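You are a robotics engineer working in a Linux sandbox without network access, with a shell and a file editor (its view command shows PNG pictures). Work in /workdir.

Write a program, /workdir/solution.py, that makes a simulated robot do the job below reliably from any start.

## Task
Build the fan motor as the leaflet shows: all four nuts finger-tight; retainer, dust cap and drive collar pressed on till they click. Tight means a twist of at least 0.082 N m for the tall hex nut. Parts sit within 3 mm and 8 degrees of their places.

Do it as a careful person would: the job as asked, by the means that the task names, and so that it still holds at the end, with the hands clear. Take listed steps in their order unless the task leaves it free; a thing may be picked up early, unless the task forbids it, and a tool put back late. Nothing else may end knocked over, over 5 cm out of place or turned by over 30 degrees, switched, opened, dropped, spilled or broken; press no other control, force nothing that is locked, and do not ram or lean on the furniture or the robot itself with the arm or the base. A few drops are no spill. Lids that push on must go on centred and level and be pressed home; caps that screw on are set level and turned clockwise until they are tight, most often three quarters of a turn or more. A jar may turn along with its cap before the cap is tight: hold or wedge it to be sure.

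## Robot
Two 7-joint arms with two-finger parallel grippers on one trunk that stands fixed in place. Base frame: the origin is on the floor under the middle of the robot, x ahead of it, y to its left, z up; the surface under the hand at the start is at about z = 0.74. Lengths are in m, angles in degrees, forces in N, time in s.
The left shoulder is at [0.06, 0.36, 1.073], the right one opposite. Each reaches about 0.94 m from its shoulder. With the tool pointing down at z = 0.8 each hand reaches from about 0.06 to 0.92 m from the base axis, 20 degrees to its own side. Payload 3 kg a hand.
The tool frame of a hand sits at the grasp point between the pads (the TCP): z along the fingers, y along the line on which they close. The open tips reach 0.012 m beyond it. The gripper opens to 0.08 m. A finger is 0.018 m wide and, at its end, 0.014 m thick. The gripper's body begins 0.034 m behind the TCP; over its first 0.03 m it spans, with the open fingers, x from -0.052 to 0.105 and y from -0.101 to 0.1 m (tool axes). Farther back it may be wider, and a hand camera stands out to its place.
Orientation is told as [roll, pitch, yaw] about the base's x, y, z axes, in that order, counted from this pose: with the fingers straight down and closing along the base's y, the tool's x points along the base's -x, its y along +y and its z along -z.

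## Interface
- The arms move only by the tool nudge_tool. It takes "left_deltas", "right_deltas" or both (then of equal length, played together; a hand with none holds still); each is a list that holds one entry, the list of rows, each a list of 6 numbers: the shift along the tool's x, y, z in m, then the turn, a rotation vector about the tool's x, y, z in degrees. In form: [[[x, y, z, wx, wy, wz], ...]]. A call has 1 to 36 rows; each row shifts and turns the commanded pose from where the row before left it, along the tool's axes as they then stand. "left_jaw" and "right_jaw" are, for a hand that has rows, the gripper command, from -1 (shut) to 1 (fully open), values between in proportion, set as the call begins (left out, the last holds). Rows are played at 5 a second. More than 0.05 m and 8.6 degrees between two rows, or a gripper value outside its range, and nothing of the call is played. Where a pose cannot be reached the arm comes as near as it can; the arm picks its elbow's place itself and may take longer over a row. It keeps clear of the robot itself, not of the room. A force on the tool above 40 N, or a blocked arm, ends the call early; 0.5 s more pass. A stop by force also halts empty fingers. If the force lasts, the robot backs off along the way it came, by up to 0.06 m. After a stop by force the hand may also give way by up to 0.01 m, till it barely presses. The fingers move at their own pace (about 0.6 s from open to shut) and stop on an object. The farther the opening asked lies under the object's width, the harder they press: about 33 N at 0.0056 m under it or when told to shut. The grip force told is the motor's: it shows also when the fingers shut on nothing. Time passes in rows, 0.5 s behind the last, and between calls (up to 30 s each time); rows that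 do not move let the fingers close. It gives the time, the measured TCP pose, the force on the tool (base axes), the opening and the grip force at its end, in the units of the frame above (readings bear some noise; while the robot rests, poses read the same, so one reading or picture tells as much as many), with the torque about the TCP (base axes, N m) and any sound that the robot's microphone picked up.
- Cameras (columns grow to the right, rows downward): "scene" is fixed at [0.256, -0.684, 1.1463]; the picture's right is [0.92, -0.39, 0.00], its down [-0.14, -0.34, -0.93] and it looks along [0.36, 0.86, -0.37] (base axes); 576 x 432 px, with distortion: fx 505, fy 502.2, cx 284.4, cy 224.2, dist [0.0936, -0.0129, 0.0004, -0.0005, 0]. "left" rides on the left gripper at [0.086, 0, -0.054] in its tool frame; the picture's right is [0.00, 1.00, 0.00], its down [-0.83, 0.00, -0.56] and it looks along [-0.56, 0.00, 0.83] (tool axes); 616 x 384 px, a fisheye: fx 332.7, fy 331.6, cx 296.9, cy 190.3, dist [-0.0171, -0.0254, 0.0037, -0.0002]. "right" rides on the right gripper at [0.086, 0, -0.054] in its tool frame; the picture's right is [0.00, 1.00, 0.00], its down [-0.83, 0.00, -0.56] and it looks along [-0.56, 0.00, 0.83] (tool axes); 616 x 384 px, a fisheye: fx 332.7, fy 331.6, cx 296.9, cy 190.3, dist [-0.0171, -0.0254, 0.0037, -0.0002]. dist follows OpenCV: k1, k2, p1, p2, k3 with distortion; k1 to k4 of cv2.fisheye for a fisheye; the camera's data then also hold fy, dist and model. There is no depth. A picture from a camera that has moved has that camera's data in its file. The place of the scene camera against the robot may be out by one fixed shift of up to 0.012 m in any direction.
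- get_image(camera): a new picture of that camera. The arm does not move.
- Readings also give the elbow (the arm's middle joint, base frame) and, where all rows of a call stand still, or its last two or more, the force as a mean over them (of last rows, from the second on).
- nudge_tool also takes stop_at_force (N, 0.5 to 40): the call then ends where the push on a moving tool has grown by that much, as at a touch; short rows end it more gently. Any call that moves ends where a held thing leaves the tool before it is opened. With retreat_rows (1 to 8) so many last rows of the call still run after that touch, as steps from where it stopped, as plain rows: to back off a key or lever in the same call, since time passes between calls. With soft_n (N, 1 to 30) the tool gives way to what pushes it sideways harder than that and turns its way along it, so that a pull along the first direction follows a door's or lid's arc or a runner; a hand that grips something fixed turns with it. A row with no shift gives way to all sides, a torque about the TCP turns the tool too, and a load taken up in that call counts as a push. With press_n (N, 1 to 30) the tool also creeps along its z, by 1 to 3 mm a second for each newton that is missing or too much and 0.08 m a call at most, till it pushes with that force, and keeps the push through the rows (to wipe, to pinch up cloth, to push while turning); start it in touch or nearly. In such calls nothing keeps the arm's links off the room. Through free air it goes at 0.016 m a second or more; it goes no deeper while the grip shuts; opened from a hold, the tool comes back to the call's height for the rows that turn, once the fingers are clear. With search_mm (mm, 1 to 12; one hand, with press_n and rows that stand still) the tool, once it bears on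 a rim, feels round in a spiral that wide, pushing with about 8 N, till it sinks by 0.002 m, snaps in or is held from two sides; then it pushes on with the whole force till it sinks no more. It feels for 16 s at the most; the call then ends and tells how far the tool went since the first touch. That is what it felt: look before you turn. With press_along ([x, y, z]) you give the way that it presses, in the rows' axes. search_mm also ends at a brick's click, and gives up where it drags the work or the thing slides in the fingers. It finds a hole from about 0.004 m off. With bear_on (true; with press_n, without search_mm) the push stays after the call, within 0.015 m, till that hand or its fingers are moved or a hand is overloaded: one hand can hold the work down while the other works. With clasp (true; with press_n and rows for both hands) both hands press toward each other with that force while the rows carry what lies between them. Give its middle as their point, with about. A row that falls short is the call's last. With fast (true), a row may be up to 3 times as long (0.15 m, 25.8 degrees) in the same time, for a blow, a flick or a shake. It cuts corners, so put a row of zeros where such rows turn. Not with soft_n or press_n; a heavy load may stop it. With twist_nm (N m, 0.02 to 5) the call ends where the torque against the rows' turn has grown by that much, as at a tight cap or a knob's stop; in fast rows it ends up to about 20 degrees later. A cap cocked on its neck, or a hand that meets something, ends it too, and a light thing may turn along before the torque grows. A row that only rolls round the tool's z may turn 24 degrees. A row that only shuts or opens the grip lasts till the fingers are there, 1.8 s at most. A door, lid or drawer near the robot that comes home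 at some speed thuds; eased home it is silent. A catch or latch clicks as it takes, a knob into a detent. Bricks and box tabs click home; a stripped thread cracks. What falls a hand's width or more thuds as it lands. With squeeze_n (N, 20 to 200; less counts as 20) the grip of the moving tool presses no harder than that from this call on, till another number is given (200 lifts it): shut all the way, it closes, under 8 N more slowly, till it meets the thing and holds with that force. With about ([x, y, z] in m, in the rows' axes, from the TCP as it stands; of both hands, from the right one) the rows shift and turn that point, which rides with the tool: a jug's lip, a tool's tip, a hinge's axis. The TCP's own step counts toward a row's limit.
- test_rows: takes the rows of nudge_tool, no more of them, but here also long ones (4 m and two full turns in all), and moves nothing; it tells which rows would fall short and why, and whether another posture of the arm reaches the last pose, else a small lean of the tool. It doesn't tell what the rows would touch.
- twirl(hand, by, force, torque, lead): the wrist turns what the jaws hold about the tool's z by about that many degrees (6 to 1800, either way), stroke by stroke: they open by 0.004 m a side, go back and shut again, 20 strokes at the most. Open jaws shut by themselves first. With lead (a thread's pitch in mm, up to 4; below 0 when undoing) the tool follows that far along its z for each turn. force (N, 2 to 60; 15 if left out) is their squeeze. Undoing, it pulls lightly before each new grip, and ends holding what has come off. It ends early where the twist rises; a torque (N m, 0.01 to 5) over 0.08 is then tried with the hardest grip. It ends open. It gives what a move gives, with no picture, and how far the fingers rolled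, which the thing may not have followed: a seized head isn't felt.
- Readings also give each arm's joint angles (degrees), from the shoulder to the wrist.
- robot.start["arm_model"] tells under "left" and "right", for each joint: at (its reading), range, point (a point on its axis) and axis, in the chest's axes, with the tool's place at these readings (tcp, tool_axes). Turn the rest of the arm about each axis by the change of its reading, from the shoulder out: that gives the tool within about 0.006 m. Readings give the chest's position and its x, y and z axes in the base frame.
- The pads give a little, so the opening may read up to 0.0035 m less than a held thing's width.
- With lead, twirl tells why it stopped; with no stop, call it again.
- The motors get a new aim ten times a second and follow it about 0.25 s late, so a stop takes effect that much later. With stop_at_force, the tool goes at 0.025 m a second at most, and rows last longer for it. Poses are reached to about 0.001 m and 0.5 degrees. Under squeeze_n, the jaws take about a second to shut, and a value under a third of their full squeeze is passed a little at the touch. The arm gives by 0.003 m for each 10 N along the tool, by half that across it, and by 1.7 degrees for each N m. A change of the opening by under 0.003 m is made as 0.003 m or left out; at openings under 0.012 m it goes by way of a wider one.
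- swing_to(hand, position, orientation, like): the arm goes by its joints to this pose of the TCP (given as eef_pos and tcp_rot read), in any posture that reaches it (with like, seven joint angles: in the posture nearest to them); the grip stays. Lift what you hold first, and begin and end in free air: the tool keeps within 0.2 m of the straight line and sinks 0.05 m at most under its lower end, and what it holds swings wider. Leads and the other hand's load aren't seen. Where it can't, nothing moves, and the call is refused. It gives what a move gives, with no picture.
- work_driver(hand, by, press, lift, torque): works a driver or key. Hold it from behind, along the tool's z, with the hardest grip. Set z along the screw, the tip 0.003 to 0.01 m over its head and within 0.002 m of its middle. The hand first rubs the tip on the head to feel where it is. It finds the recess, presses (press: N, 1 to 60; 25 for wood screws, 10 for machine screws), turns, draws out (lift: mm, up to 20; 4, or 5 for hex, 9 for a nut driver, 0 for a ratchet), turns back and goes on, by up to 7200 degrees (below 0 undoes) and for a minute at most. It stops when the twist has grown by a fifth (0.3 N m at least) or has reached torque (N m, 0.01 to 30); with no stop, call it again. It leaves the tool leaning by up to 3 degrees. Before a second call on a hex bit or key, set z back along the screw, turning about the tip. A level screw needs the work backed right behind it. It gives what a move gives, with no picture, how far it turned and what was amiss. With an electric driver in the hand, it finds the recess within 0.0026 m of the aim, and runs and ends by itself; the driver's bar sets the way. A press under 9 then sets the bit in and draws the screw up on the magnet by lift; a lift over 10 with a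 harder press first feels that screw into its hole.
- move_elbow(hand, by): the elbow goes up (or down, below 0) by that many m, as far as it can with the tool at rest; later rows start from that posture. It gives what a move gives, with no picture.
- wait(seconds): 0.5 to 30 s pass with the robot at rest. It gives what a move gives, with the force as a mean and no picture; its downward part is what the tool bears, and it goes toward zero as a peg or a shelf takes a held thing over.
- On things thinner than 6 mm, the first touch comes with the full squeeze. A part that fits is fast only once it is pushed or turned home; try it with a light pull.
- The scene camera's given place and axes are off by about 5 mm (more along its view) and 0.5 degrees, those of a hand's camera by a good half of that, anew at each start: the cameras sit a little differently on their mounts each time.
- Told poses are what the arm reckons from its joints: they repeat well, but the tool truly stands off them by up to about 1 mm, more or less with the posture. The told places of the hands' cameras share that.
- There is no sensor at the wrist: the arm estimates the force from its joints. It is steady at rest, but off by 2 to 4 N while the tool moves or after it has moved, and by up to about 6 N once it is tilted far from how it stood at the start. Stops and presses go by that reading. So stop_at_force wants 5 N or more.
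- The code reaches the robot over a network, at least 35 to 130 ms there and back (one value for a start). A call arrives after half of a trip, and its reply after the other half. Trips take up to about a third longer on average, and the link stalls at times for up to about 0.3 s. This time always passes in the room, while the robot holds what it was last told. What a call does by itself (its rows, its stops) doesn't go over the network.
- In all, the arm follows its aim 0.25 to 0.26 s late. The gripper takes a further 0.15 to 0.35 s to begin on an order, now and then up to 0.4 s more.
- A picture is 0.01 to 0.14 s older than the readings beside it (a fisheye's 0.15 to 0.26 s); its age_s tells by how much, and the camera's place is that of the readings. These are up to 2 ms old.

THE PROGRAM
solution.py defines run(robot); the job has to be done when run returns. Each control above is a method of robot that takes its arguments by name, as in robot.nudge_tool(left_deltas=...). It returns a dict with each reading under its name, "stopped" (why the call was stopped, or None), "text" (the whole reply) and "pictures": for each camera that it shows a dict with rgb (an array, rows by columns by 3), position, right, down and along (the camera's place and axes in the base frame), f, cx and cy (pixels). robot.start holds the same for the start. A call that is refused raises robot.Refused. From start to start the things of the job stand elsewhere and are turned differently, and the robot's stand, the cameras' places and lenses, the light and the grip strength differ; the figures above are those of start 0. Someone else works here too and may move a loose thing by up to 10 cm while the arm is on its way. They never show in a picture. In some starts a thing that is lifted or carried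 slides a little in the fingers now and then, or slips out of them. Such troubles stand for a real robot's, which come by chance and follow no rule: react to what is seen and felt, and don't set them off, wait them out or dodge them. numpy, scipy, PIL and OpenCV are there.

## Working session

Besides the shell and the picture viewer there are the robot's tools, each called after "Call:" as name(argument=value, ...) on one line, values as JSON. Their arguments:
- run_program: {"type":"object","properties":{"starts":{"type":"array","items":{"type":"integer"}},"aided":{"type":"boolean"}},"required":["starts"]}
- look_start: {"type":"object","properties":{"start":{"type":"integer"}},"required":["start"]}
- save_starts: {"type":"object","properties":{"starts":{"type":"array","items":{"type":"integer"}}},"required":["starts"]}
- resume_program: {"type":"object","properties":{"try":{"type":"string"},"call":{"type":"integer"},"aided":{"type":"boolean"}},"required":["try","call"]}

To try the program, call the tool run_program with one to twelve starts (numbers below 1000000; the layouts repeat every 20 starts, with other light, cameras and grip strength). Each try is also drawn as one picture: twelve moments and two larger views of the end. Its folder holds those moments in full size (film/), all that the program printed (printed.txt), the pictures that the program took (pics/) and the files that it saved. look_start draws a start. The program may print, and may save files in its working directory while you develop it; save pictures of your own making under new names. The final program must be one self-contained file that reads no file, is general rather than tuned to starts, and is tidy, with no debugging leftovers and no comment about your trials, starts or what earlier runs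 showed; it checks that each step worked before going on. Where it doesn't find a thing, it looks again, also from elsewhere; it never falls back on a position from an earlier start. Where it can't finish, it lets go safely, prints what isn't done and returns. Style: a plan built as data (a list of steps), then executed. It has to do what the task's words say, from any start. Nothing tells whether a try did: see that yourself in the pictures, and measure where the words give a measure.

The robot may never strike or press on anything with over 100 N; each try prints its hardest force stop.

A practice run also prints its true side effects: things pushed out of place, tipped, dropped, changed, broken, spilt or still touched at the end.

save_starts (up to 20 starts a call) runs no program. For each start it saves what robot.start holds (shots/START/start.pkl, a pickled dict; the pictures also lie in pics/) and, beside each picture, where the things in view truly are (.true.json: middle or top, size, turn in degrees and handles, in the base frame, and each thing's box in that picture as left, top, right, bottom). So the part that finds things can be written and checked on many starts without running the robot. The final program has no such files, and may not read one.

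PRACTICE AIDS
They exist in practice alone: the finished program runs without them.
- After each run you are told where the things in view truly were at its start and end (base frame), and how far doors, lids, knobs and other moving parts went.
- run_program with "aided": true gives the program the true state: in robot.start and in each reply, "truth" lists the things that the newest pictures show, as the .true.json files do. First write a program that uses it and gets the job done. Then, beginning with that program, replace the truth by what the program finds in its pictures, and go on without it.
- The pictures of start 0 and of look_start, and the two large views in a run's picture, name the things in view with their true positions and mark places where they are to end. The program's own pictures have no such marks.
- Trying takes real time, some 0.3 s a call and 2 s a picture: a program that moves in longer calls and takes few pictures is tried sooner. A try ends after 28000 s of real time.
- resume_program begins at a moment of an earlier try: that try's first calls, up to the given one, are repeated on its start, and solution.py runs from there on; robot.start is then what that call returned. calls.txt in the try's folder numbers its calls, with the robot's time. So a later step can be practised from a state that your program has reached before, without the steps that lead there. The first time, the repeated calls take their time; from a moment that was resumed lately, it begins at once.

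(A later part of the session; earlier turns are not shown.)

```bash
cd /workdir && cat lab.py ex.py solution.py sl.sh
```

```text
"""development helpers (not part of the solution)"""
import glob,pickle,time,os,sys,json
for f in sorted(glob.glob('/workdir/src/*.py')): exec(compile(open(f).read(),f,'exec'))
np.set_printoptions(precision=2,suppress=True,linewidth=200)
LOG=None
def log(*a):
    global LOG
    LOG=LOG or open('log.txt','w'); print(*a,file=LOG,flush=True)
class Tap:
    """logs every call"""
    def __init__(s,r): 
        s.r=r; s.start=dict(r.start); s.Refused=r.Refused; s.n=0; s.t0=time.time()
        if len(s.start.get('pictures',{}))<3: s.start['pictures']=load('/workdir/shots/0/start.pkl')['pictures']
    def __getattr__(s,name):
        def f(**k):
            r=getattr(s.r,name)(**k); s.n+=1
            if name not in('get_image','test_rows'):
                for h in('left','right'):
                    if h+'_deltas' in k or k.get('hand')==h:
                        o={a:(round(b,2) if isinstance(b,float) else b) for a,b in k.items() if not a.endswith('deltas') and a!='hand'}
                        ex=[(a+': '+str(v))[:200] for a,v in r.items() if not a.startswith(('left_','right_','chest')) and a not in('t','text','stopped','truth','pictures') and 'joints allow' not in a and 'stops so far' not in a]
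                        log(' #%d'%s.n,h[0],name if name!='nudge_tool' else '',np.round(np.array(r[h+'_eef_pos'])*1000,1).tolist(),r[h+'_tcp_rot'],'F',r[h+'_contact_force'],'Mz',r[h+'_moment'][2],'o',round(r[h+'_opening']*1000,1),r[h+'_finger_force'],o or '',ex or '')
            return r
        return f
def overlay(view,bodies,others=(),r=None,size=400,at=None):
    uv=np.vstack([view.outline(b,[o for o in list(others)+list(bodies) if o is not b])[1] for b in bodies]) if bodies else np.zeros((0,2))
    if at is not None: m=np.round(view.project(at))
    elif len(uv): m=np.round((uv.min(0)+uv.max(0))/2)
    else: m=np.array([308,192.]); r=r or 190
    r=r or int((uv.max(0)-uv.min(0)).max()/2+12)
    im=cv2.getRectSubPix(np.ascontiguousarray(view.rgb),(2*r+1,2*r+1),(float(m[0]),float(m[1])))
    im=cv2.resize((255*(im/255.)**.7).astype(np.uint8),(size,size),interpolation=cv2.INTER_CUBIC); k=size/(2*r+1)
    for u in ((uv-m+r+.5)*k-.5): cv2.circle(im,(int(round(u[0])),int(round(u[1]))),1,(255,0,255),-1)
    return np.ascontiguousarray(im[::-1,::-1])
from dev import sheet
def dump(name,obj): pickle.dump(obj,open(name,'wb'))
def load(name): return pickle.load(open(name,'rb'))
def _gs(s): d=dict(s.__dict__); d.pop('robot',None); d['reply']={k:v for k,v in d['reply'].items() if k!='pictures'}; return d
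Hand.__getstate__=_gs
def _vg(s): d=dict(s.__dict__); d.pop('tones',None); return d
def _vs(s,d): s.__dict__.update(d); s.tones=cv2.GaussianBlur(np.sqrt(s.rgb.astype(np.float32)+8),(0,0),0.7)
View.__getstate__=_vg; View.__setstate__=_vs
def ps(p): return f'{p.p} r{rotvec(p.R)}'
from lab import *
PARK={'left':Pose([450,480,1000],tool(0)),'right':Pose([450,-400,1000],tool(0))}
# kind: width, tips above own foot, entry height, seated height
P={'bush':(14,8.3),'felt ring':(23.2,3),'retainer':(30,4),'stator':(58.3,14),'rotor':(8,85),'washer':(19,-1),'spacer':(14,5),'sleeve':(12,9),'bell':(58.4,-1),'nut':(12.2,5),'cap':(30,4),'collar':(20,3)}
class Ex:
    def __init__(s,robot,state):
        s.robot=robot=Tap(robot); s.H={n:Hand(robot,n) for n in('left','right')}; s.ims=[]; s.lab=[]
        st=load(state); s.keep=[]
        if 'left' in st: st=dict(H=st,base={n:Pose([636.8,100.2,747.8]) for n in st},built=[])
        for n,h in s.H.items(): h.mount=st['H'][n].mount; h.told_mount=st['H'][n].told_mount
        s.base=st['base']; s.built=st['built']
    def save(s,name):
        dump(name+'.pkl',dict(H=s.H,base=s.base,built=s.built)); log('SAVED',name,s.robot.n)
    def show(s,tag,v,bodies,**k):
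        s.ims.append(overlay(v,bodies,size=330,**k)); s.lab.append(tag); sheet(s.ims,6,'o.png',1,s.lab); s.keep.append((tag,v,[Body(b.prisms,b.pose) for b in bodies])); dump('views.pkl',s.keep)
    def park(s,h): h.go(Pose([*h.aim.p[:2],930],h.aim.R),PARK[h.name])
    def motor(s,h):
        pr=list(SHAPES['base'])
        for kind,at in s.built:
            for q in SHAPES[kind]:
                pr.append(Prism(q.outline+at[:2],q.z0+at[2],q.z1+at[2],[(x+at[0],y+at[1],r) for x,y,r in q.holes],q.show if kind in('stator','bell') else ''))
        return Body(pr,s.base[h.name])
    def settle(s,h,goal,tol=0.3,tries=4):
        h.go(goal.moved(vec(z=3)),goal,rest=2,pace=20)
        for k in range(tries):
            e=goal.p-h.pose.p
            if np.hypot(*e[:2])<tol: break
            a=h.aim.moved(e*[.8,.8,0]); h.go(a.moved(vec(z=2)),a,rest=2)
        log('settle',k,goal.p-h.pose.p)
    def pick(s,h,kind,p,yaw=0,pyaw=0,lean=0,tips=None):
        w=P[kind][0]; tips=P[kind][1] if tips is None else tips; b=Body(SHAPES[kind],Pose(p,turn(z=pyaw))); R=tool(yaw,lean)
        grasp=lambda: Pose(b.pose.p+vec(z=tips+TIP),R)
        A=grasp().moved(R@vec(-45,0,-55)) if not lean else grasp().moved(vec(z=60))
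        h.go(Pose([*h.aim.p[:2],900],h.aim.R),Pose([*A.p[:2],max(900,A.p[2])],R),A,rest=3,opening=min(80,w+20)); a=h.look()
        sweep([a],b,grid(8,.7)); g=b.pose; sig=(5,5,1,.05,.05,5 if kind in('nut','stator','bell') else .01)
        fit([a],b,(5,5,.05)+sig[3:])
        if kind in('nut','stator','bell'): R=tool(yaw+wrap(b.pose.yaw-yaw,60 if kind=='nut' else 90))
        h.go(grasp().moved(vec(z=40))); s.settle(h,grasp(),tol=.4,tries=2); v=h.look()
        sc=fit([a,v],b,sig,guess=g); log('pick',kind,round(sc,2),ps(b.pose),'in hand',h.pose.into(b.pose.p))
        if abs(h.pose.into(b.pose.p)[0])>.4: s.settle(h,grasp())
        held=h.pose.inverse()*b.pose; held.p[1]=0
        h.jaws(22.3 if kind=='felt ring' else 0); h.shift(vec(z=45),rest=3,pace=15); c=h.look()
        b.pose=h.pose*held; sc=fit([c],b,(1,1,.15,.3,1,1 if sig[5]>1 else .01),axes=h.pose.R); n=h.pose.inverse()*b.pose
        log('held',round(sc,2),held.p,'->',n.p,rotvec(n.R@held.R.T)); s.show(kind+' held',c,[b])
        s.kind=kind; s.held=n
    def eye(s,h,tag=None,held=True):
        v=h.look(); m=s.motor(h); o=[Body(SHAPES[s.kind],h.pose*s.held)] if held else []
        sc=fit([v],m,(5,5,.2,.05,.05,2),o,reaches=(6,4,3,2,1.5),guess=Pose([*m.pose.p[:2],747.8],turn(z=m.pose.yaw))); s.base[h.name]=m.pose; log('base',round(sc,2),ps(m.pose))
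        if tag: s.show(tag,v,[m]+o)
        return v
    def goal(s,h,at,yaw):
        B=s.base[h.name]; R=tool(B.yaw+yaw); return Pose(B.p+turn(z=B.yaw)@np.array(at,float)-R@s.held.p,R)
    def over(s,h,xy,entry,yaw=0,high=90):
        g=s.goal(h,[*xy,high],yaw); z=max(g.p[2],h.aim.p[2],900)
        h.go(Pose([*h.aim.p[:2],z],h.aim.R),Pose([*g.p[:2],z],g.R),g,rest=3); s.eye(h)
        s.settle(h,s.goal(h,[*xy,high-5],yaw),tol=.5)
        h.go(s.goal(h,[*xy,entry+4],yaw),rest=3,pace=10); s.eye(h,s.kind+' over')
        s.settle(h,s.goal(h,[*xy,entry+1.5],yaw),tol=.25)
    def foot(s,h): return s.base[h.name].into(h.pose.out(s.held.p))
    def down(s,h,z,force=5,pace=.7):
        ok=h.shift(vec(z=z-s.foot(h)[2]),pace=pace,stop_at_force=force); log('down',ok,'foot',s.foot(h)); return ok
    def release(s,h,at,extra=5):
        w=P[s.kind][0]; h.jaws(min(80,w+extra)); h.shift(vec(z=8),pace=4); B=s.base[h.name]
        h.go(Pose([*h.aim.p[:2],max(h.aim.p[2]+35,860)],h.aim.R),rest=3,pace=15); v=s.eye(h,held=False)
        b=Body(SHAPES[s.kind],s.base[h.name]*Pose(at)); m=s.motor(h)
        sc=fit([v],b,(.3,.3,3,1,1,.01),[m]); log('placed',s.kind,round(sc,2),ps(s.base[h.name].inverse()*b.pose)); s.show(s.kind+' placed',v,[b],others=[m],r=70)
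        s.built.append((s.kind,np.array(at,float)))
    def probe(s,h,xy,entry,offs,deep=3.5,yaw=0):
        for d in offs:
            t=np.array(xy)+d
            s.settle(h,s.goal(h,[*t,entry+1.5],yaw),tol=.25,tries=1); f0=s.foot(h); F0=h.read('contact_force')
            a=h.aim; h.shift(vec(z=-1.5-deep),pace=.7,rest=2); f1=s.foot(h); F=h.read('contact_force')-F0
            h.go(a.moved(vec(z=2.5)),pace=1.5,rest=2); B=s.base[h.name]; v=s.eye(h)
            b=Body(SHAPES[s.kind],h.pose*s.held); fit([v],b,(1,1,.15,.3,1,.01),axes=h.pose.R)
            log('PROBE',d,'from',f0-[*xy,0],'to',f1-[*xy,0],'F',F,'base moved',(s.base[h.name].p-B.p)[:2],'held',h.pose.into(b.pose.p))

    def insert(s,h,xy,entry,yaw=0,deep=3.5):
        for d in [(0,0)]+[tuple(c) for c in circle(.7,6)]:
            t=np.array(xy)+d
            s.settle(h,s.goal(h,[*t,entry+1.5],yaw),tol=.25,tries=2); f0=s.foot(h); F0=h.read('contact_force')
            a=h.aim; h.shift(vec(z=entry-deep-f0[2]),pace=.7,rest=2); f1=s.foot(h); F=h.read('contact_force')-F0
            log('PECK',np.array(d),'from',f0-[*xy,0],'to',f1-[*xy,0],'F',F)
            if f1[2]<entry-deep+1.4: return True
            h.go(a,pace=1.5)
    def shaft(s,h,views,held=True,zs=.2):
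        m=s.motor(h); B=s.base[h.name]; b=Body(SHAPES['rotor'],B*Pose([0,0,s.rotor_foot])); g=b.pose
        o=[Body(SHAPES['stator'],B*Pose([0,0,15.5]))]+([Body(SHAPES[s.kind],h.pose*s.held)] if held else [])
        top=Body([tube(3.95,95,SHAFT_LENGTH-.9,show='ts')],g); sweep(views,top,grid(9,.4),o)
        d=top.pose.p-g.p; b.pose=Pose(g.p,turn(x=-np.degrees(d[1]/106),y=np.degrees(d[0]/106)))
        sc=fit(views,b,(.5,.5,zs,4,4,.01),o,guess=g); t=B.into(b.pose.out([0,0,SHAFT_LENGTH-.9])); log('shaft',round(sc,2),t,B.into(b.pose.p))
        s.show('shaft',views[-1],[b],others=o,r=50,at=B.out(t)); return t
    rotor_foot=5.0
    def onshaft(s,h,low):
        s.over(h,(0,0),110+12,high=135); v=h.look(); t=s.shaft(h,[v]); ok=s.insert(h,t[:2],t[2],deep=4.5); log('inserted',ok)
        s.down(h,low,pace=2)
    def letgo(s,h,at,extra=6):
        w=P[s.kind][0]; h.jaws(min(80,w+extra)); B=s.base[h.name]
        h.go(Pose([*h.aim.p[:2],885],h.aim.R),rest=3,pace=15); v=s.eye(h,held=False)
        b=Body(SHAPES[s.kind],s.base[h.name]*Pose(at)); m=s.motor(h)
        sc=fit([v],b,(.3,.3,3,1,1,.01),[m]); log('placed',s.kind,round(sc,2),ps(s.base[h.name].inverse()*b.pose)); s.show(s.kind+' placed',v,[b],others=[m],r=90,at=b.pose.p)
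        s.built.append((s.kind,np.array(at,float)))
    def press(s,h,most=34):
        F0=h.read('contact_force'); z0=h.aim.p[2]
        for k in range(12):
            F=h.read('contact_force')-F0
            if F[2]>most: break
            h.go(h.aim.moved(vec(F[0]*.2,F[1]*.2,-2)),pace=.8,rest=2); log('press',s.foot(h),h.read('contact_force')-F0,h.reply.get('heard'))
            if h.reply.get('heard'): break
        h.go(Pose(h.pose.p,h.aim.R),pace=2,rest=2); log('eased',s.foot(h),h.read('contact_force'))
import sys
sys.path.insert(0,'/workdir')
from lab import *
def run(robot):
    H={n:Hand(robot,n) for n in('left','right')}; views=[]; over=[]; truth=[robot.start.get('truth')]
    PARK={'left':Pose([400,470,1000],tool(0)),'right':Pose([400,-470,1000],tool(0))}
    for n,y in (('left',250),('right',-150)):
        H[n].go(Pose([470,y,1050],tool(0)),rest=2,opening=20); over.append(H[n].look())
    mat,half=find_mat(over,748); x0=mat.p[0]-half[0]
    for n in H: H[n].go(PARK[n])
    for name in H:
        h=H[name]; ys=[mat.p[1]+d for d in (-340,-170,0,170,340) if (mat.p[1]+d>0)==(name=='left')]
        for k,y in enumerate(sorted(ys,key=abs)):
            for x,lean in ((90,20),(200,10),(290,0))[::-1 if k%2 else 1]:
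                h.go(Pose([x0+x,y,900],tool(0,lean)),rest=2)
                r=robot.get_image(camera=name); views.append(View(r['pictures'][name],h)); truth.append(r.get('truth'))
        h.go(PARK[name])
    dump('survey.pkl',dict(views=views,over=over,truth=truth))
#!/bin/bash
# short log: text lines and calls with high force
python3 - "$@" <<'P'
import sys,re
lim=float(sys.argv[2]) if len(sys.argv)>2 else 5
for l in open(sys.argv[1]+'/log.txt'):
    if l.startswith(' #'):
        m=re.search(r'F \[(.*?)\]',l); F=[float(x) for x in m.group(1).split(',')]
        if max(map(abs,F))>lim or "['" in l: print(l[:230].rstrip())
    elif not l.startswith(('settle','base')): print(l[:200].rstrip())
P
```

Call:
run_program(starts=[0,1,2,3,4,5,6,7,8,9], aided=true)

```text
start 0: the program ran to its end; ended at 47 s after 38 calls; force stops 0; side effects: none; picture: runs/023_start0/film.png
truly, at the start (base frame, m): bronze bush middle [0.531, 0.106, 0.755], turned -109.0 degrees; felt ring middle [0.57, 0.469, 0.752], turned 71.0 degrees; bronze bush middle [0.652, -0.132, 0.755], turned -32.0 degrees; felt ring middle [0.536, 0.0, 0.752], turned -35.0 degrees; wound stator middle [0.479, 0.18, 0.765], turned 153.0 degrees; motor rotor middle [0.742, 0.182, 0.801], turned 45.0 degrees; thrust washer middle [0.497, 0.4, 0.757], turned -90.0 degrees; shaft spacer middle [0.642, 0.199, 0.755], turned -176.0 degrees; front end bell middle [0.627, -0.05, 0.762], turned -90.0 degrees; stud sleeve middle [0.673, 0.007, 0.757], turned -103.0 degrees; stud sleeve middle [0.428, 0.006, 0.757], turned -77.0 degrees; stud sleeve middle [0.567, -0.216, 0.757], turned 98.0 degrees; stud sleeve middle [0.702, 0.105, 0.757], turned -39.0 degrees; bush retainer middle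 [0.585, 0.312, 0.753], turned 135.0 degrees; tall hex nut middle [0.599, -0.249, 0.754], turned -146.0 degrees; tall hex nut middle [0.533, -0.19, 0.754], turned 160.0 degrees
truly, at the end (base frame, m): bronze bush middle [0.531, 0.106, 0.755], turned -109.0 degrees; felt ring middle [0.57, 0.469, 0.752], turned 71.0 degrees; bronze bush middle [0.652, -0.132, 0.755], turned -32.0 degrees; felt ring middle [0.536, 0.0, 0.752], turned -35.0 degrees; wound stator middle [0.479, 0.18, 0.765], turned 153.0 degrees; motor rotor middle [0.742, 0.182, 0.801], turned 45.0 degrees; shaft spacer middle [0.642, 0.199, 0.755], turned -176.0 degrees; front end bell middle [0.627, -0.05, 0.762], turned -90.0 degrees; stud sleeve middle [0.673, 0.007, 0.757], turned -103.0 degrees; stud sleeve middle [0.428, 0.006, 0.757], turned -77.0 degrees; stud sleeve middle [0.567, -0.216, 0.757], turned 98.0 degrees; stud sleeve middle [0.702, 0.105, 0.757], turned -39.0 degrees; bush retainer middle [0.585, 0.312, 0.753], turned 135.0 degrees; tall hex nut middle [0.599, -0.249, 0.754], turned -146.0 degrees; tall hex nut middle [0.533, -0.19, 0.754], turned 160.0 degrees; tall hex nut middle [0.44, -0.168, 0.754], turned 87.0 degrees

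start 1: the program ran to its end; ended at 44 s after 38 calls; force stops 0; side effects: none; picture: runs/023_start1/film.png
truly, at the start (base frame, m): bronze bush middle [0.404, -0.082, 0.755], turned -1.0 degrees; felt ring middle [0.646, 0.008, 0.752], turned -106.0 degrees; bronze bush middle [0.373, -0.263, 0.755], turned 131.0 degrees; felt ring middle [0.663, -0.165, 0.752], turned -55.0 degrees; wound stator middle [0.636, 0.074, 0.765], turned -176.0 degrees; motor rotor middle [0.488, 0.168, 0.801], turned -170.0 degrees; thrust washer middle [0.397, 0.35, 0.757], turned -90.0 degrees; shaft spacer middle [0.509, 0.364, 0.755], turned 45.0 degrees; front end bell middle [0.527, -0.1, 0.762], turned -90.0 degrees; stud sleeve middle [0.584, 0.195, 0.757], turned -94.0 degrees; stud sleeve middle [0.601, -0.083, 0.757], turned -144.0 degrees; stud sleeve middle [0.367, -0.075, 0.757], turned -118.0 degrees; stud sleeve middle [0.419, 0.0, 0.757], turned -117.0 degrees; bush retainer middle [0.562, 0.349, 0.753], turned -97.0 degrees; tall hex nut middle [0.552, -0.29, 0.754], turned -139.0 degrees; tall hex nut middle [0.49, -0.016, 0.754], turned 3.0 degrees
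truly, at the end (base frame, m): bronze bush middle [0.404, -0.082, 0.755], turned -1.0 degrees; felt ring middle [0.646, 0.008, 0.752], turned -106.0 degrees; bronze bush middle [0.373, -0.263, 0.755], turned 131.0 degrees; felt ring middle [0.663, -0.165, 0.752], turned -55.0 degrees; wound stator middle [0.636, 0.074, 0.765], turned -176.0 degrees; motor rotor middle [0.488, 0.168, 0.801], turned -170.0 degrees; shaft spacer middle [0.509, 0.364, 0.755], turned 45.0 degrees; front end bell middle [0.527, -0.1, 0.762], turned -90.0 degrees; stud sleeve middle [0.584, 0.195, 0.757], turned -94.0 degrees; stud sleeve middle [0.601, -0.083, 0.757], turned -144.0 degrees; stud sleeve middle [0.367, -0.075, 0.757], turned -118.0 degrees; stud sleeve middle [0.419, 0.0, 0.757], turned -117.0 degrees; bush retainer middle [0.562, 0.349, 0.753], turned -97.0 degrees; tall hex nut middle [0.552, -0.29, 0.754], turned -139.0 degrees; tall hex nut middle [0.49, -0.016, 0.754], turned 3.0 degrees; tall hex nut middle [0.651, -0.296, 0.754], turned -140.0 degrees

start 2: the program ran to its end; ended at 49 s after 38 calls; force stops 0; side effects: none; picture: runs/023_start2/film.png
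truly, at the start (base frame, m): bronze bush middle [0.789, -0.034, 0.755], turned -96.0 degrees; felt ring middle [0.514, 0.035, 0.752], turned -98.0 degrees; bronze bush middle [0.597, -0.133, 0.755], turned 33.0 degrees; felt ring middle [0.568, -0.447, 0.749], turned -73.0 degrees; wound stator middle [0.8, -0.211, 0.765], turned 140.0 degrees; motor rotor middle [0.889, 0.072, 0.753], turned 85.0 degrees; thrust washer middle [0.547, 0.25, 0.757], turned -90.0 degrees; shaft spacer middle [0.693, 0.335, 0.755], turned -144.0 degrees; front end bell middle [0.677, -0.2, 0.762], turned -90.0 degrees; stud sleeve middle [0.795, -0.089, 0.757], turned -52.0 degrees; stud sleeve middle [0.805, -0.281, 0.757], turned -158.0 degrees; stud sleeve middle [0.729, -0.247, 0.757], turned 16.0 degrees; stud sleeve middle [0.763, -0.409, 0.757], turned 12.0 degrees; bush retainer middle [0.756, 0.013, 0.753], turned -131.0 degrees; tall hex nut middle [0.657, -0.427, 0.754], turned -109.0 degrees; tall hex nut middle [0.57, -0.345, 0.754], turned 31.0 degrees
truly, at the end (base frame, m): bronze bush middle [0.789, -0.034, 0.755], turned -96.0 degrees; felt ring middle [0.514, 0.035, 0.752], turned -98.0 degrees; bronze bush middle [0.597, -0.133, 0.755], turned 33.0 degrees; felt ring middle [0.568, -0.447, 0.749], turned -73.0 degrees; wound stator middle [0.8, -0.211, 0.765], turned 140.0 degrees; motor rotor middle [0.889, 0.072, 0.753], turned 85.0 degrees; thrust washer middle [0.547, 0.25, 0.757], turned -90.0 degrees; shaft spacer middle [0.693, 0.335, 0.755], turned -144.0 degrees; front end bell middle [0.677, -0.2, 0.762], turned -90.0 degrees; stud sleeve middle [0.795, -0.089, 0.757], turned -52.0 degrees; stud sleeve middle [0.805, -0.281, 0.757], turned -158.0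 degrees; stud sleeve middle [0.729, -0.247, 0.757], turned 16.0 degrees; stud sleeve middle [0.763, -0.409, 0.757], turned 12.0 degrees; bush retainer middle [0.756, 0.013, 0.753], turned -131.0 degrees; tall hex nut middle [0.657, -0.427, 0.754], turned -109.0 degrees; tall hex nut middle [0.57, -0.345, 0.754], turned 31.0 degrees

start 3: the program ran to its end; ended at 45 s after 38 calls; force stops 0; side effects: none; picture: runs/023_start3/film.png
truly, at the start (base frame, m): bronze bush middle [0.531, 0.345, 0.755], turned -117.0 degrees; felt ring middle [0.782, 0.357, 0.752], turned -28.0 degrees; bronze bush middle [0.624, 0.33, 0.755], turned -102.0 degrees; felt ring middle [0.699, -0.105, 0.752], turned -1.0 degrees; wound stator middle [0.806, 0.232, 0.765], turned -155.0 degrees; motor rotor middle [0.801, 0.098, 0.801], turned 44.0 degrees; thrust washer middle [0.547, 0.45, 0.757], turned -90.0 degrees; shaft spacer middle [0.462, 0.437, 0.746], turned -95.0 degrees; front end bell middle [0.677, 0.0, 0.762], turned -90.0 degrees; stud sleeve middle [0.841, 0.169, 0.749], turned -65.0 degrees; stud sleeve middle [0.754, 0.116, 0.757], turned 31.0 degrees; stud sleeve middle [0.799, -0.022, 0.757], turned 122.0 degrees; stud sleeve middle [0.609, -0.215, 0.757], turned -136.0 degrees; bush retainer middle [0.709, 0.338, 0.753], turned 166.0 degrees; tall hex nut middle [0.584, -0.118, 0.754], turned -31.0 degrees; tall hex nut middle [0.841, -0.058, 0.746], turned 37.0 degrees
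truly, at the end (base frame, m): bronze bush middle [0.531, 0.345, 0.755], turned -117.0 degrees; felt ring middle [0.782, 0.357, 0.752], turned -28.0 degrees; bronze bush middle [0.624, 0.33, 0.755], turned -102.0 degrees; felt ring middle [0.699, -0.105, 0.752], turned -1.0 degrees; wound stator middle [0.806, 0.232, 0.765], turned -155.0 degrees; motor rotor middle [0.801, 0.098, 0.801], turned 44.0 degrees; thrust washer middle [0.547, 0.45, 0.757], turned -90.0 degrees; shaft spacer middle [0.462, 0.437, 0.746], turned -95.0 degrees; front end bell middle [0.677, 0.0, 0.762], turned -90.0 degrees; stud sleeve middle [0.841, 0.169, 0.749], turned -65.0 degrees; stud sleeve middle [0.754, 0.116, 0.757], turned 31.0 degrees; stud sleeve middle [0.799, -0.022, 0.757], turned 122.0 degrees; stud sleeve middle [0.609, -0.215, 0.757], turned -136.0 degrees; bush retainer middle [0.709, 0.338, 0.753], turned 166.0 degrees; tall hex nut middle [0.584, -0.118, 0.754], turned -31.0 degrees; tall hex nut middle [0.841, -0.058, 0.746], turned 37.0 degrees

start 4: the program ran to its end; ended at 45 s after 38 calls; force stops 0; side effects: none; picture: runs/023_start4/film.png
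truly, at the start (base frame, m): bronze bush middle [0.715, 0.059, 0.755], turned 165.0 degrees; felt ring middle [0.576, 0.226, 0.752], turned -106.0 degrees; bronze bush middle [0.495, 0.129, 0.755], turned -167.0 degrees; felt ring middle [0.452, -0.001, 0.752], turned 138.0 degrees; wound stator middle [0.488, -0.135, 0.765], turned 1.0 degrees; motor rotor middle [0.772, 0.05, 0.801], turned -29.0 degrees; thrust washer middle [0.497, 0.3, 0.757], turned -90.0 degrees; shaft spacer middle [0.58, 0.032, 0.755], turned -108.0 degrees; front end bell middle [0.627, -0.15, 0.762], turned -90.0 degrees; stud sleeve middle [0.552, 0.166, 0.757], turned -129.0 degrees; stud sleeve middle [0.791, -0.066, 0.749], turned 65.0 degrees; stud sleeve middle [0.621, -0.388, 0.757], turned -142.0 degrees; stud sleeve middle [0.706, -0.016, 0.757], turned -2.0 degrees; bush retainer middle [0.483, 0.082, 0.753], turned -39.0 degrees; tall hex nut middle [0.617, -0.208, 0.754], turned -79.0 degrees; tall hex nut middle [0.76, -0.01, 0.754], turned 18.0 degrees
truly, at the end (base frame, m): bronze bush middle [0.715, 0.059, 0.755], turned 165.0 degrees; felt ring middle [0.576, 0.226, 0.752], turned -106.0 degrees; bronze bush middle [0.495, 0.129, 0.755], turned -167.0 degrees; felt ring middle [0.452, -0.001, 0.752], turned 138.0 degrees; wound stator middle [0.488, -0.135, 0.765], turned 1.0 degrees; motor rotor middle [0.772, 0.05, 0.801], turned -29.0 degrees; thrust washer middle [0.497, 0.3, 0.757], turned -90.0 degrees; shaft spacer middle [0.58, 0.032, 0.755], turned -108.0 degrees; front end bell middle [0.627, -0.15, 0.762], turned -90.0 degrees; stud sleeve middle [0.552, 0.166, 0.757], turned -129.0 degrees; stud sleeve middle [0.791, -0.066, 0.749], turned 65.0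 degrees; stud sleeve middle [0.621, -0.388, 0.757], turned -142.0 degrees; stud sleeve middle [0.706, -0.016, 0.757], turned -2.0 degrees; bush retainer middle [0.483, 0.082, 0.753], turned -39.0 degrees; tall hex nut middle [0.617, -0.208, 0.754], turned -79.0 degrees; tall hex nut middle [0.76, -0.01, 0.754], turned 18.0 degrees

start 5: the program ran to its end; ended at 45 s after 38 calls; force stops 0; side effects: none; picture: runs/023_start5/film.png
truly, at the start (base frame, m): bronze bush middle [0.448, 0.185, 0.755], turned 124.0 degrees; felt ring middle [0.5, 0.14, 0.752], turned 57.0 degrees; bronze bush middle [0.72, 0.036, 0.755], turned -78.0 degrees; felt ring middle [0.496, -0.197, 0.752], turned -117.0 degrees; wound stator middle [0.694, 0.275, 0.765], turned -80.0 degrees; motor rotor middle [0.42, 0.313, 0.793], turned -106.0 degrees; thrust washer middle [0.497, 0.4, 0.757], turned -90.0 degrees; shaft spacer middle [0.502, 0.18, 0.755], turned -36.0 degrees; front end bell middle [0.627, -0.05, 0.762], turned -90.0 degrees; stud sleeve middle [0.543, -0.075, 0.757], turned 103.0 degrees; stud sleeve middle [0.617, -0.277, 0.757], turned 117.0 degrees; stud sleeve middle [0.414, 0.007, 0.749], turned 178.0 degrees; stud sleeve middle [0.605, -0.12, 0.757], turned -162.0 degrees; bush retainer middle [0.558, 0.249, 0.753], turned 81.0 degrees; tall hex nut middle [0.787, 0.063, 0.746], turned 9.0 degrees; tall hex nut middle [0.76, 0.094, 0.754], turned 18.0 degrees
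truly, at the end (base frame, m): bronze bush middle [0.448, 0.185, 0.755], turned 124.0 degrees; felt ring middle [0.5, 0.14, 0.752], turned 57.0 degrees; bronze bush middle [0.72, 0.036, 0.755], turned -78.0 degrees; felt ring middle [0.496, -0.197, 0.752], turned -117.0 degrees; wound stator middle [0.694, 0.275, 0.765], turned -80.0 degrees; motor rotor middle [0.42, 0.313, 0.793], turned -106.0 degrees; thrust washer middle [0.497, 0.4, 0.757], turned -90.0 degrees; shaft spacer middle [0.502, 0.18, 0.755], turned -36.0 degrees; front end bell middle [0.627, -0.05, 0.762], turned -90.0 degrees; stud sleeve middle [0.543, -0.075, 0.757], turned 103.0 degrees; stud sleeve middle [0.617, -0.277, 0.757], turned 117.0 degrees; stud sleeve middle [0.414, 0.007, 0.749], turned 178.0 degrees; stud sleeve middle [0.605, -0.12, 0.757], turned -162.0 degrees; bush retainer middle [0.558, 0.249, 0.753], turned 81.0 degrees; tall hex nut middle [0.787, 0.063, 0.746], turned 9.0 degrees; tall hex nut middle [0.76, 0.094, 0.754], turned 18.0 degrees

start 6: the program ran to its end; ended at 47 s after 38 calls; force stops 0; side effects: none; picture: runs/023_start6/film.png
truly, at the start (base frame, m): bronze bush middle [0.513, 0.043, 0.755], turned 27.0 degrees; felt ring middle [0.573, 0.527, 0.752], turned -46.0 degrees; bronze bush middle [0.541, 0.319, 0.755], turned 79.0 degrees; felt ring middle [0.516, 0.24, 0.752], turned -23.0 degrees; wound stator middle [0.476, 0.373, 0.765], turned -105.0 degrees; motor rotor middle [0.652, 0.459, 0.801], turned -153.0 degrees; thrust washer middle [0.497, 0.45, 0.757], turned -90.0 degrees; shaft spacer middle [0.54, 0.192, 0.755], turned 127.0 degrees; front end bell middle [0.627, 0.0, 0.762], turned -90.0 degrees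; stud sleeve middle [0.66, -0.157, 0.757], turned 39.0 degrees; stud sleeve middle [0.593, 0.245, 0.757], turned -170.0 degrees; stud sleeve middle [0.688, 0.061, 0.757], turned 72.0 degrees; stud sleeve middle [0.415, 0.027, 0.749], turned 139.0 degrees; bush retainer middle [0.771, 0.208, 0.753], turned -152.0 degrees; tall hex nut middle [0.481, -0.121, 0.754], turned -14.0 degrees; tall hex nut middle [0.447, -0.1, 0.754], turned 84.0 degrees
truly, at the end (base frame, m): bronze bush middle [0.513, 0.043, 0.755], turned 27.0 degrees; felt ring middle [0.573, 0.527, 0.752], turned -46.0 degrees; bronze bush middle [0.541, 0.319, 0.755], turned 79.0 degrees; felt ring middle [0.516, 0.24, 0.752], turned -23.0 degrees; wound stator middle [0.476, 0.373, 0.765], turned -105.0 degrees; motor rotor middle [0.652, 0.459, 0.801], turned -153.0 degrees; thrust washer middle [0.497, 0.45, 0.757], turned -90.0 degrees; shaft spacer middle [0.54, 0.192, 0.755], turned 127.0 degrees; front end bell middle [0.627, 0.0, 0.762], turned -90.0 degrees; stud sleeve middle [0.66, -0.157, 0.757], turned 39.0 degrees; stud sleeve middle [0.593, 0.245, 0.757], turned -170.0 degrees; stud sleeve middle [0.688, 0.061, 0.757], turned 72.0 degrees; stud sleeve middle [0.415, 0.027, 0.749], turned 139.0 degrees; bush retainer middle [0.771, 0.208, 0.753], turned -152.0 degrees; tall hex nut middle [0.481, -0.121, 0.754], turned -14.0 degrees; tall hex nut middle [0.447, -0.1, 0.754], turned 84.0 degrees

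start 7: the program ran to its end; ended at 45 s after 38 calls; force stops 0; side effects: none; picture: runs/023_start7/film.png
truly, at the start (base frame, m): bronze bush middle [0.68, 0.201, 0.755], turned 64.0 degrees; felt ring middle [0.445, 0.487, 0.752], turned -99.0 degrees; bronze bush middle [0.572, 0.185, 0.755], turned 134.0 degrees; felt ring middle [0.649, -0.03, 0.752], turned -150.0 degrees; wound stator middle [0.539, 0.287, 0.765], turned 142.0 degrees; motor rotor middle [0.513, 0.361, 0.801], turned 12.0 degrees; thrust washer middle [0.447, 0.4, 0.757], turned -90.0 degrees; shaft spacer middle [0.406, 0.34, 0.755], turned 129.0 degrees; front end bell middle [0.577, -0.05, 0.762], turned -90.0 degrees; stud sleeve middle [0.704, 0.113, 0.757], turned -18.0 degrees; stud sleeve middle [0.386, 0.055, 0.757], turned 73.0 degrees; stud sleeve middle [0.408, -0.182, 0.757], turned 110.0 degrees; stud sleeve middle [0.493, -0.013, 0.757], turned 23.0 degrees; bush retainer middle [0.634, 0.429, 0.753], turned -71.0 degrees; tall hex nut middle [0.673, -0.255, 0.754], turned -132.0 degrees; tall hex nut middle [0.666, -0.097, 0.754], turned -16.0 degrees
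truly, at the end (base frame, m): bronze bush middle [0.68, 0.201, 0.755], turned 64.0 degrees; felt ring middle [0.445, 0.487, 0.752], turned -99.0 degrees; bronze bush middle [0.572, 0.185, 0.755], turned 134.0 degrees; felt ring middle [0.649, -0.03, 0.752], turned -150.0 degrees; wound stator middle [0.539, 0.287, 0.765], turned 142.0 degrees; motor rotor middle [0.513, 0.361, 0.801], turned 12.0 degrees; thrust washer middle [0.447, 0.4, 0.757], turned -90.0 degrees; shaft spacer middle [0.406, 0.34, 0.755], turned 129.0 degrees; front end bell middle [0.577, -0.05, 0.762], turned -90.0 degrees; stud sleeve middle [0.704, 0.113, 0.757], turned -18.0 degrees; stud sleeve middle [0.386, 0.055, 0.757], turned 73.0 degrees; stud sleeve middle [0.408, -0.182, 0.757], turned 110.0 degrees; stud sleeve middle [0.493, -0.013, 0.757], turned 23.0 degrees; bush retainer middle [0.634, 0.429, 0.753], turned -71.0 degrees; tall hex nut middle [0.673, -0.255, 0.754], turned -132.0 degrees; tall hex nut middle [0.666, -0.097, 0.754], turned -16.0 degrees

start 8: the program ran to its end; ended at 44 s after 38 calls; force stops 0; side effects: none; picture: runs/023_start8/film.png
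truly, at the start (base frame, m): bronze bush middle [0.527, 0.014, 0.755], turned -179.0 degrees; felt ring middle [0.567, 0.347, 0.752], turned -105.0 degrees; bronze bush middle [0.574, -0.3, 0.755], turned -146.0 degrees; felt ring middle [0.381, 0.095, 0.752], turned -61.0 degrees; wound stator middle [0.505, 0.15, 0.765], turned -165.0 degrees; motor rotor middle [0.684, 0.248, 0.801], turned 8.0 degrees; thrust washer middle [0.447, 0.35, 0.757], turned -90.0 degrees; shaft spacer middle [0.368, 0.336, 0.747], turned -1.0 degrees; front end bell middle [0.577, -0.1, 0.762], turned -90.0 degrees; stud sleeve middle [0.709, -0.107, 0.757], turned -152.0 degrees; stud sleeve middle [0.691, -0.007, 0.757], turned -133.0 degrees; stud sleeve middle [0.66, -0.248, 0.757], turned -21.0 degrees; stud sleeve middle [0.678, 0.066, 0.757], turned -20.0 degrees; bush retainer middle [0.43, 0.411, 0.753], turned -153.0 degrees; tall hex nut middle [0.496, -0.255, 0.754], turned 128.0 degrees; tall hex nut middle [0.454, -0.339, 0.754], turned 180.0 degrees
truly, at the end (base frame, m): bronze bush middle [0.527, 0.014, 0.755], turned -179.0 degrees; felt ring middle [0.567, 0.347, 0.752], turned -105.0 degrees; bronze bush middle [0.574, -0.3, 0.755], turned -146.0 degrees; felt ring middle [0.381, 0.095, 0.752], turned -61.0 degrees; wound stator middle [0.505, 0.15, 0.765], turned -165.0 degrees; motor rotor middle [0.684, 0.248, 0.801], turned 8.0 degrees; thrust washer middle [0.447, 0.35, 0.757], turned -90.0 degrees; shaft spacer middle [0.368, 0.336, 0.747], turned -1.0 degrees; front end bell middle [0.577, -0.1, 0.762], turned -90.0 degrees; stud sleeve middle [0.709, -0.107, 0.757], turned -152.0 degrees; stud sleeve middle [0.691, -0.007, 0.757], turned -133.0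 degrees; stud sleeve middle [0.66, -0.248, 0.757], turned -21.0 degrees; stud sleeve middle [0.678, 0.066, 0.757], turned -20.0 degrees; bush retainer middle [0.43, 0.411, 0.753], turned -153.0 degrees; tall hex nut middle [0.496, -0.255, 0.754], turned 128.0 degrees; tall hex nut middle [0.454, -0.339, 0.754], turned 180.0 degrees

start 9: the program ran to its end; ended at 45 s after 38 calls; force stops 0; side effects: none; picture: runs/023_start9/film.png
truly, at the start (base frame, m): bronze bush middle [0.412, 0.317, 0.747], turned 95.0 degrees; felt ring middle [0.752, 0.291, 0.752], turned 68.0 degrees; bronze bush middle [0.548, 0.213, 0.755], turned 9.0 degrees; felt ring middle [0.481, 0.099, 0.752], turned -167.0 degrees; wound stator middle [0.445, 0.021, 0.765], turned 31.0 degrees; motor rotor middle [0.612, 0.295, 0.801], turned -158.0 degrees; thrust washer middle [0.497, 0.4, 0.757], turned -90.0 degrees; shaft spacer middle [0.602, 0.193, 0.755], turned 117.0 degrees; front end bell middle [0.627, -0.05, 0.762], turned -90.0 degrees; stud sleeve middle [0.665, -0.243, 0.757], turned -109.0 degrees; stud sleeve middle [0.501, -0.206, 0.757], turned 126.0 degrees; stud sleeve middle [0.556, -0.053, 0.757], turned -20.0 degrees; stud sleeve middle [0.509, 0.044, 0.757], turned -115.0 degrees; bush retainer middle [0.736, 0.108, 0.753], turned 42.0 degrees; tall hex nut middle [0.79, 0.007, 0.746], turned -97.0 degrees; tall hex nut middle [0.757, -0.099, 0.754], turned 90.0 degrees
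truly, at the end (base frame, m): bronze bush middle [0.412, 0.317, 0.747], turned 95.0 degrees; felt ring middle [0.752, 0.291, 0.752], turned 68.0 degrees; bronze bush middle [0.548, 0.213, 0.755], turned 9.0 degrees; felt ring middle [0.481, 0.099, 0.752], turned -167.0 degrees; wound stator middle [0.445, 0.021, 0.765], turned 31.0 degrees; motor rotor middle [0.612, 0.295, 0.801], turned -158.0 degrees; thrust washer middle [0.497, 0.4, 0.757], turned -90.0 degrees; shaft spacer middle [0.602, 0.193, 0.755], turned 117.0 degrees; front end bell middle [0.627, -0.05, 0.762], turned -90.0 degrees; stud sleeve middle [0.665, -0.243, 0.757], turned -109.0 degrees; stud sleeve middle [0.501, -0.206, 0.757], turned 126.0 degrees; stud sleeve middle [0.556, -0.053, 0.757], turned -20.0 degrees; stud sleeve middle [0.509, 0.044, 0.757], turned -115.0 degrees; bush retainer middle [0.736, 0.108, 0.753], turned 42.0 degrees; tall hex nut middle [0.79, 0.007, 0.746], turned -97.0 degrees; tall hex nut middle [0.757, -0.099, 0.754], turned 90.0 degrees
```

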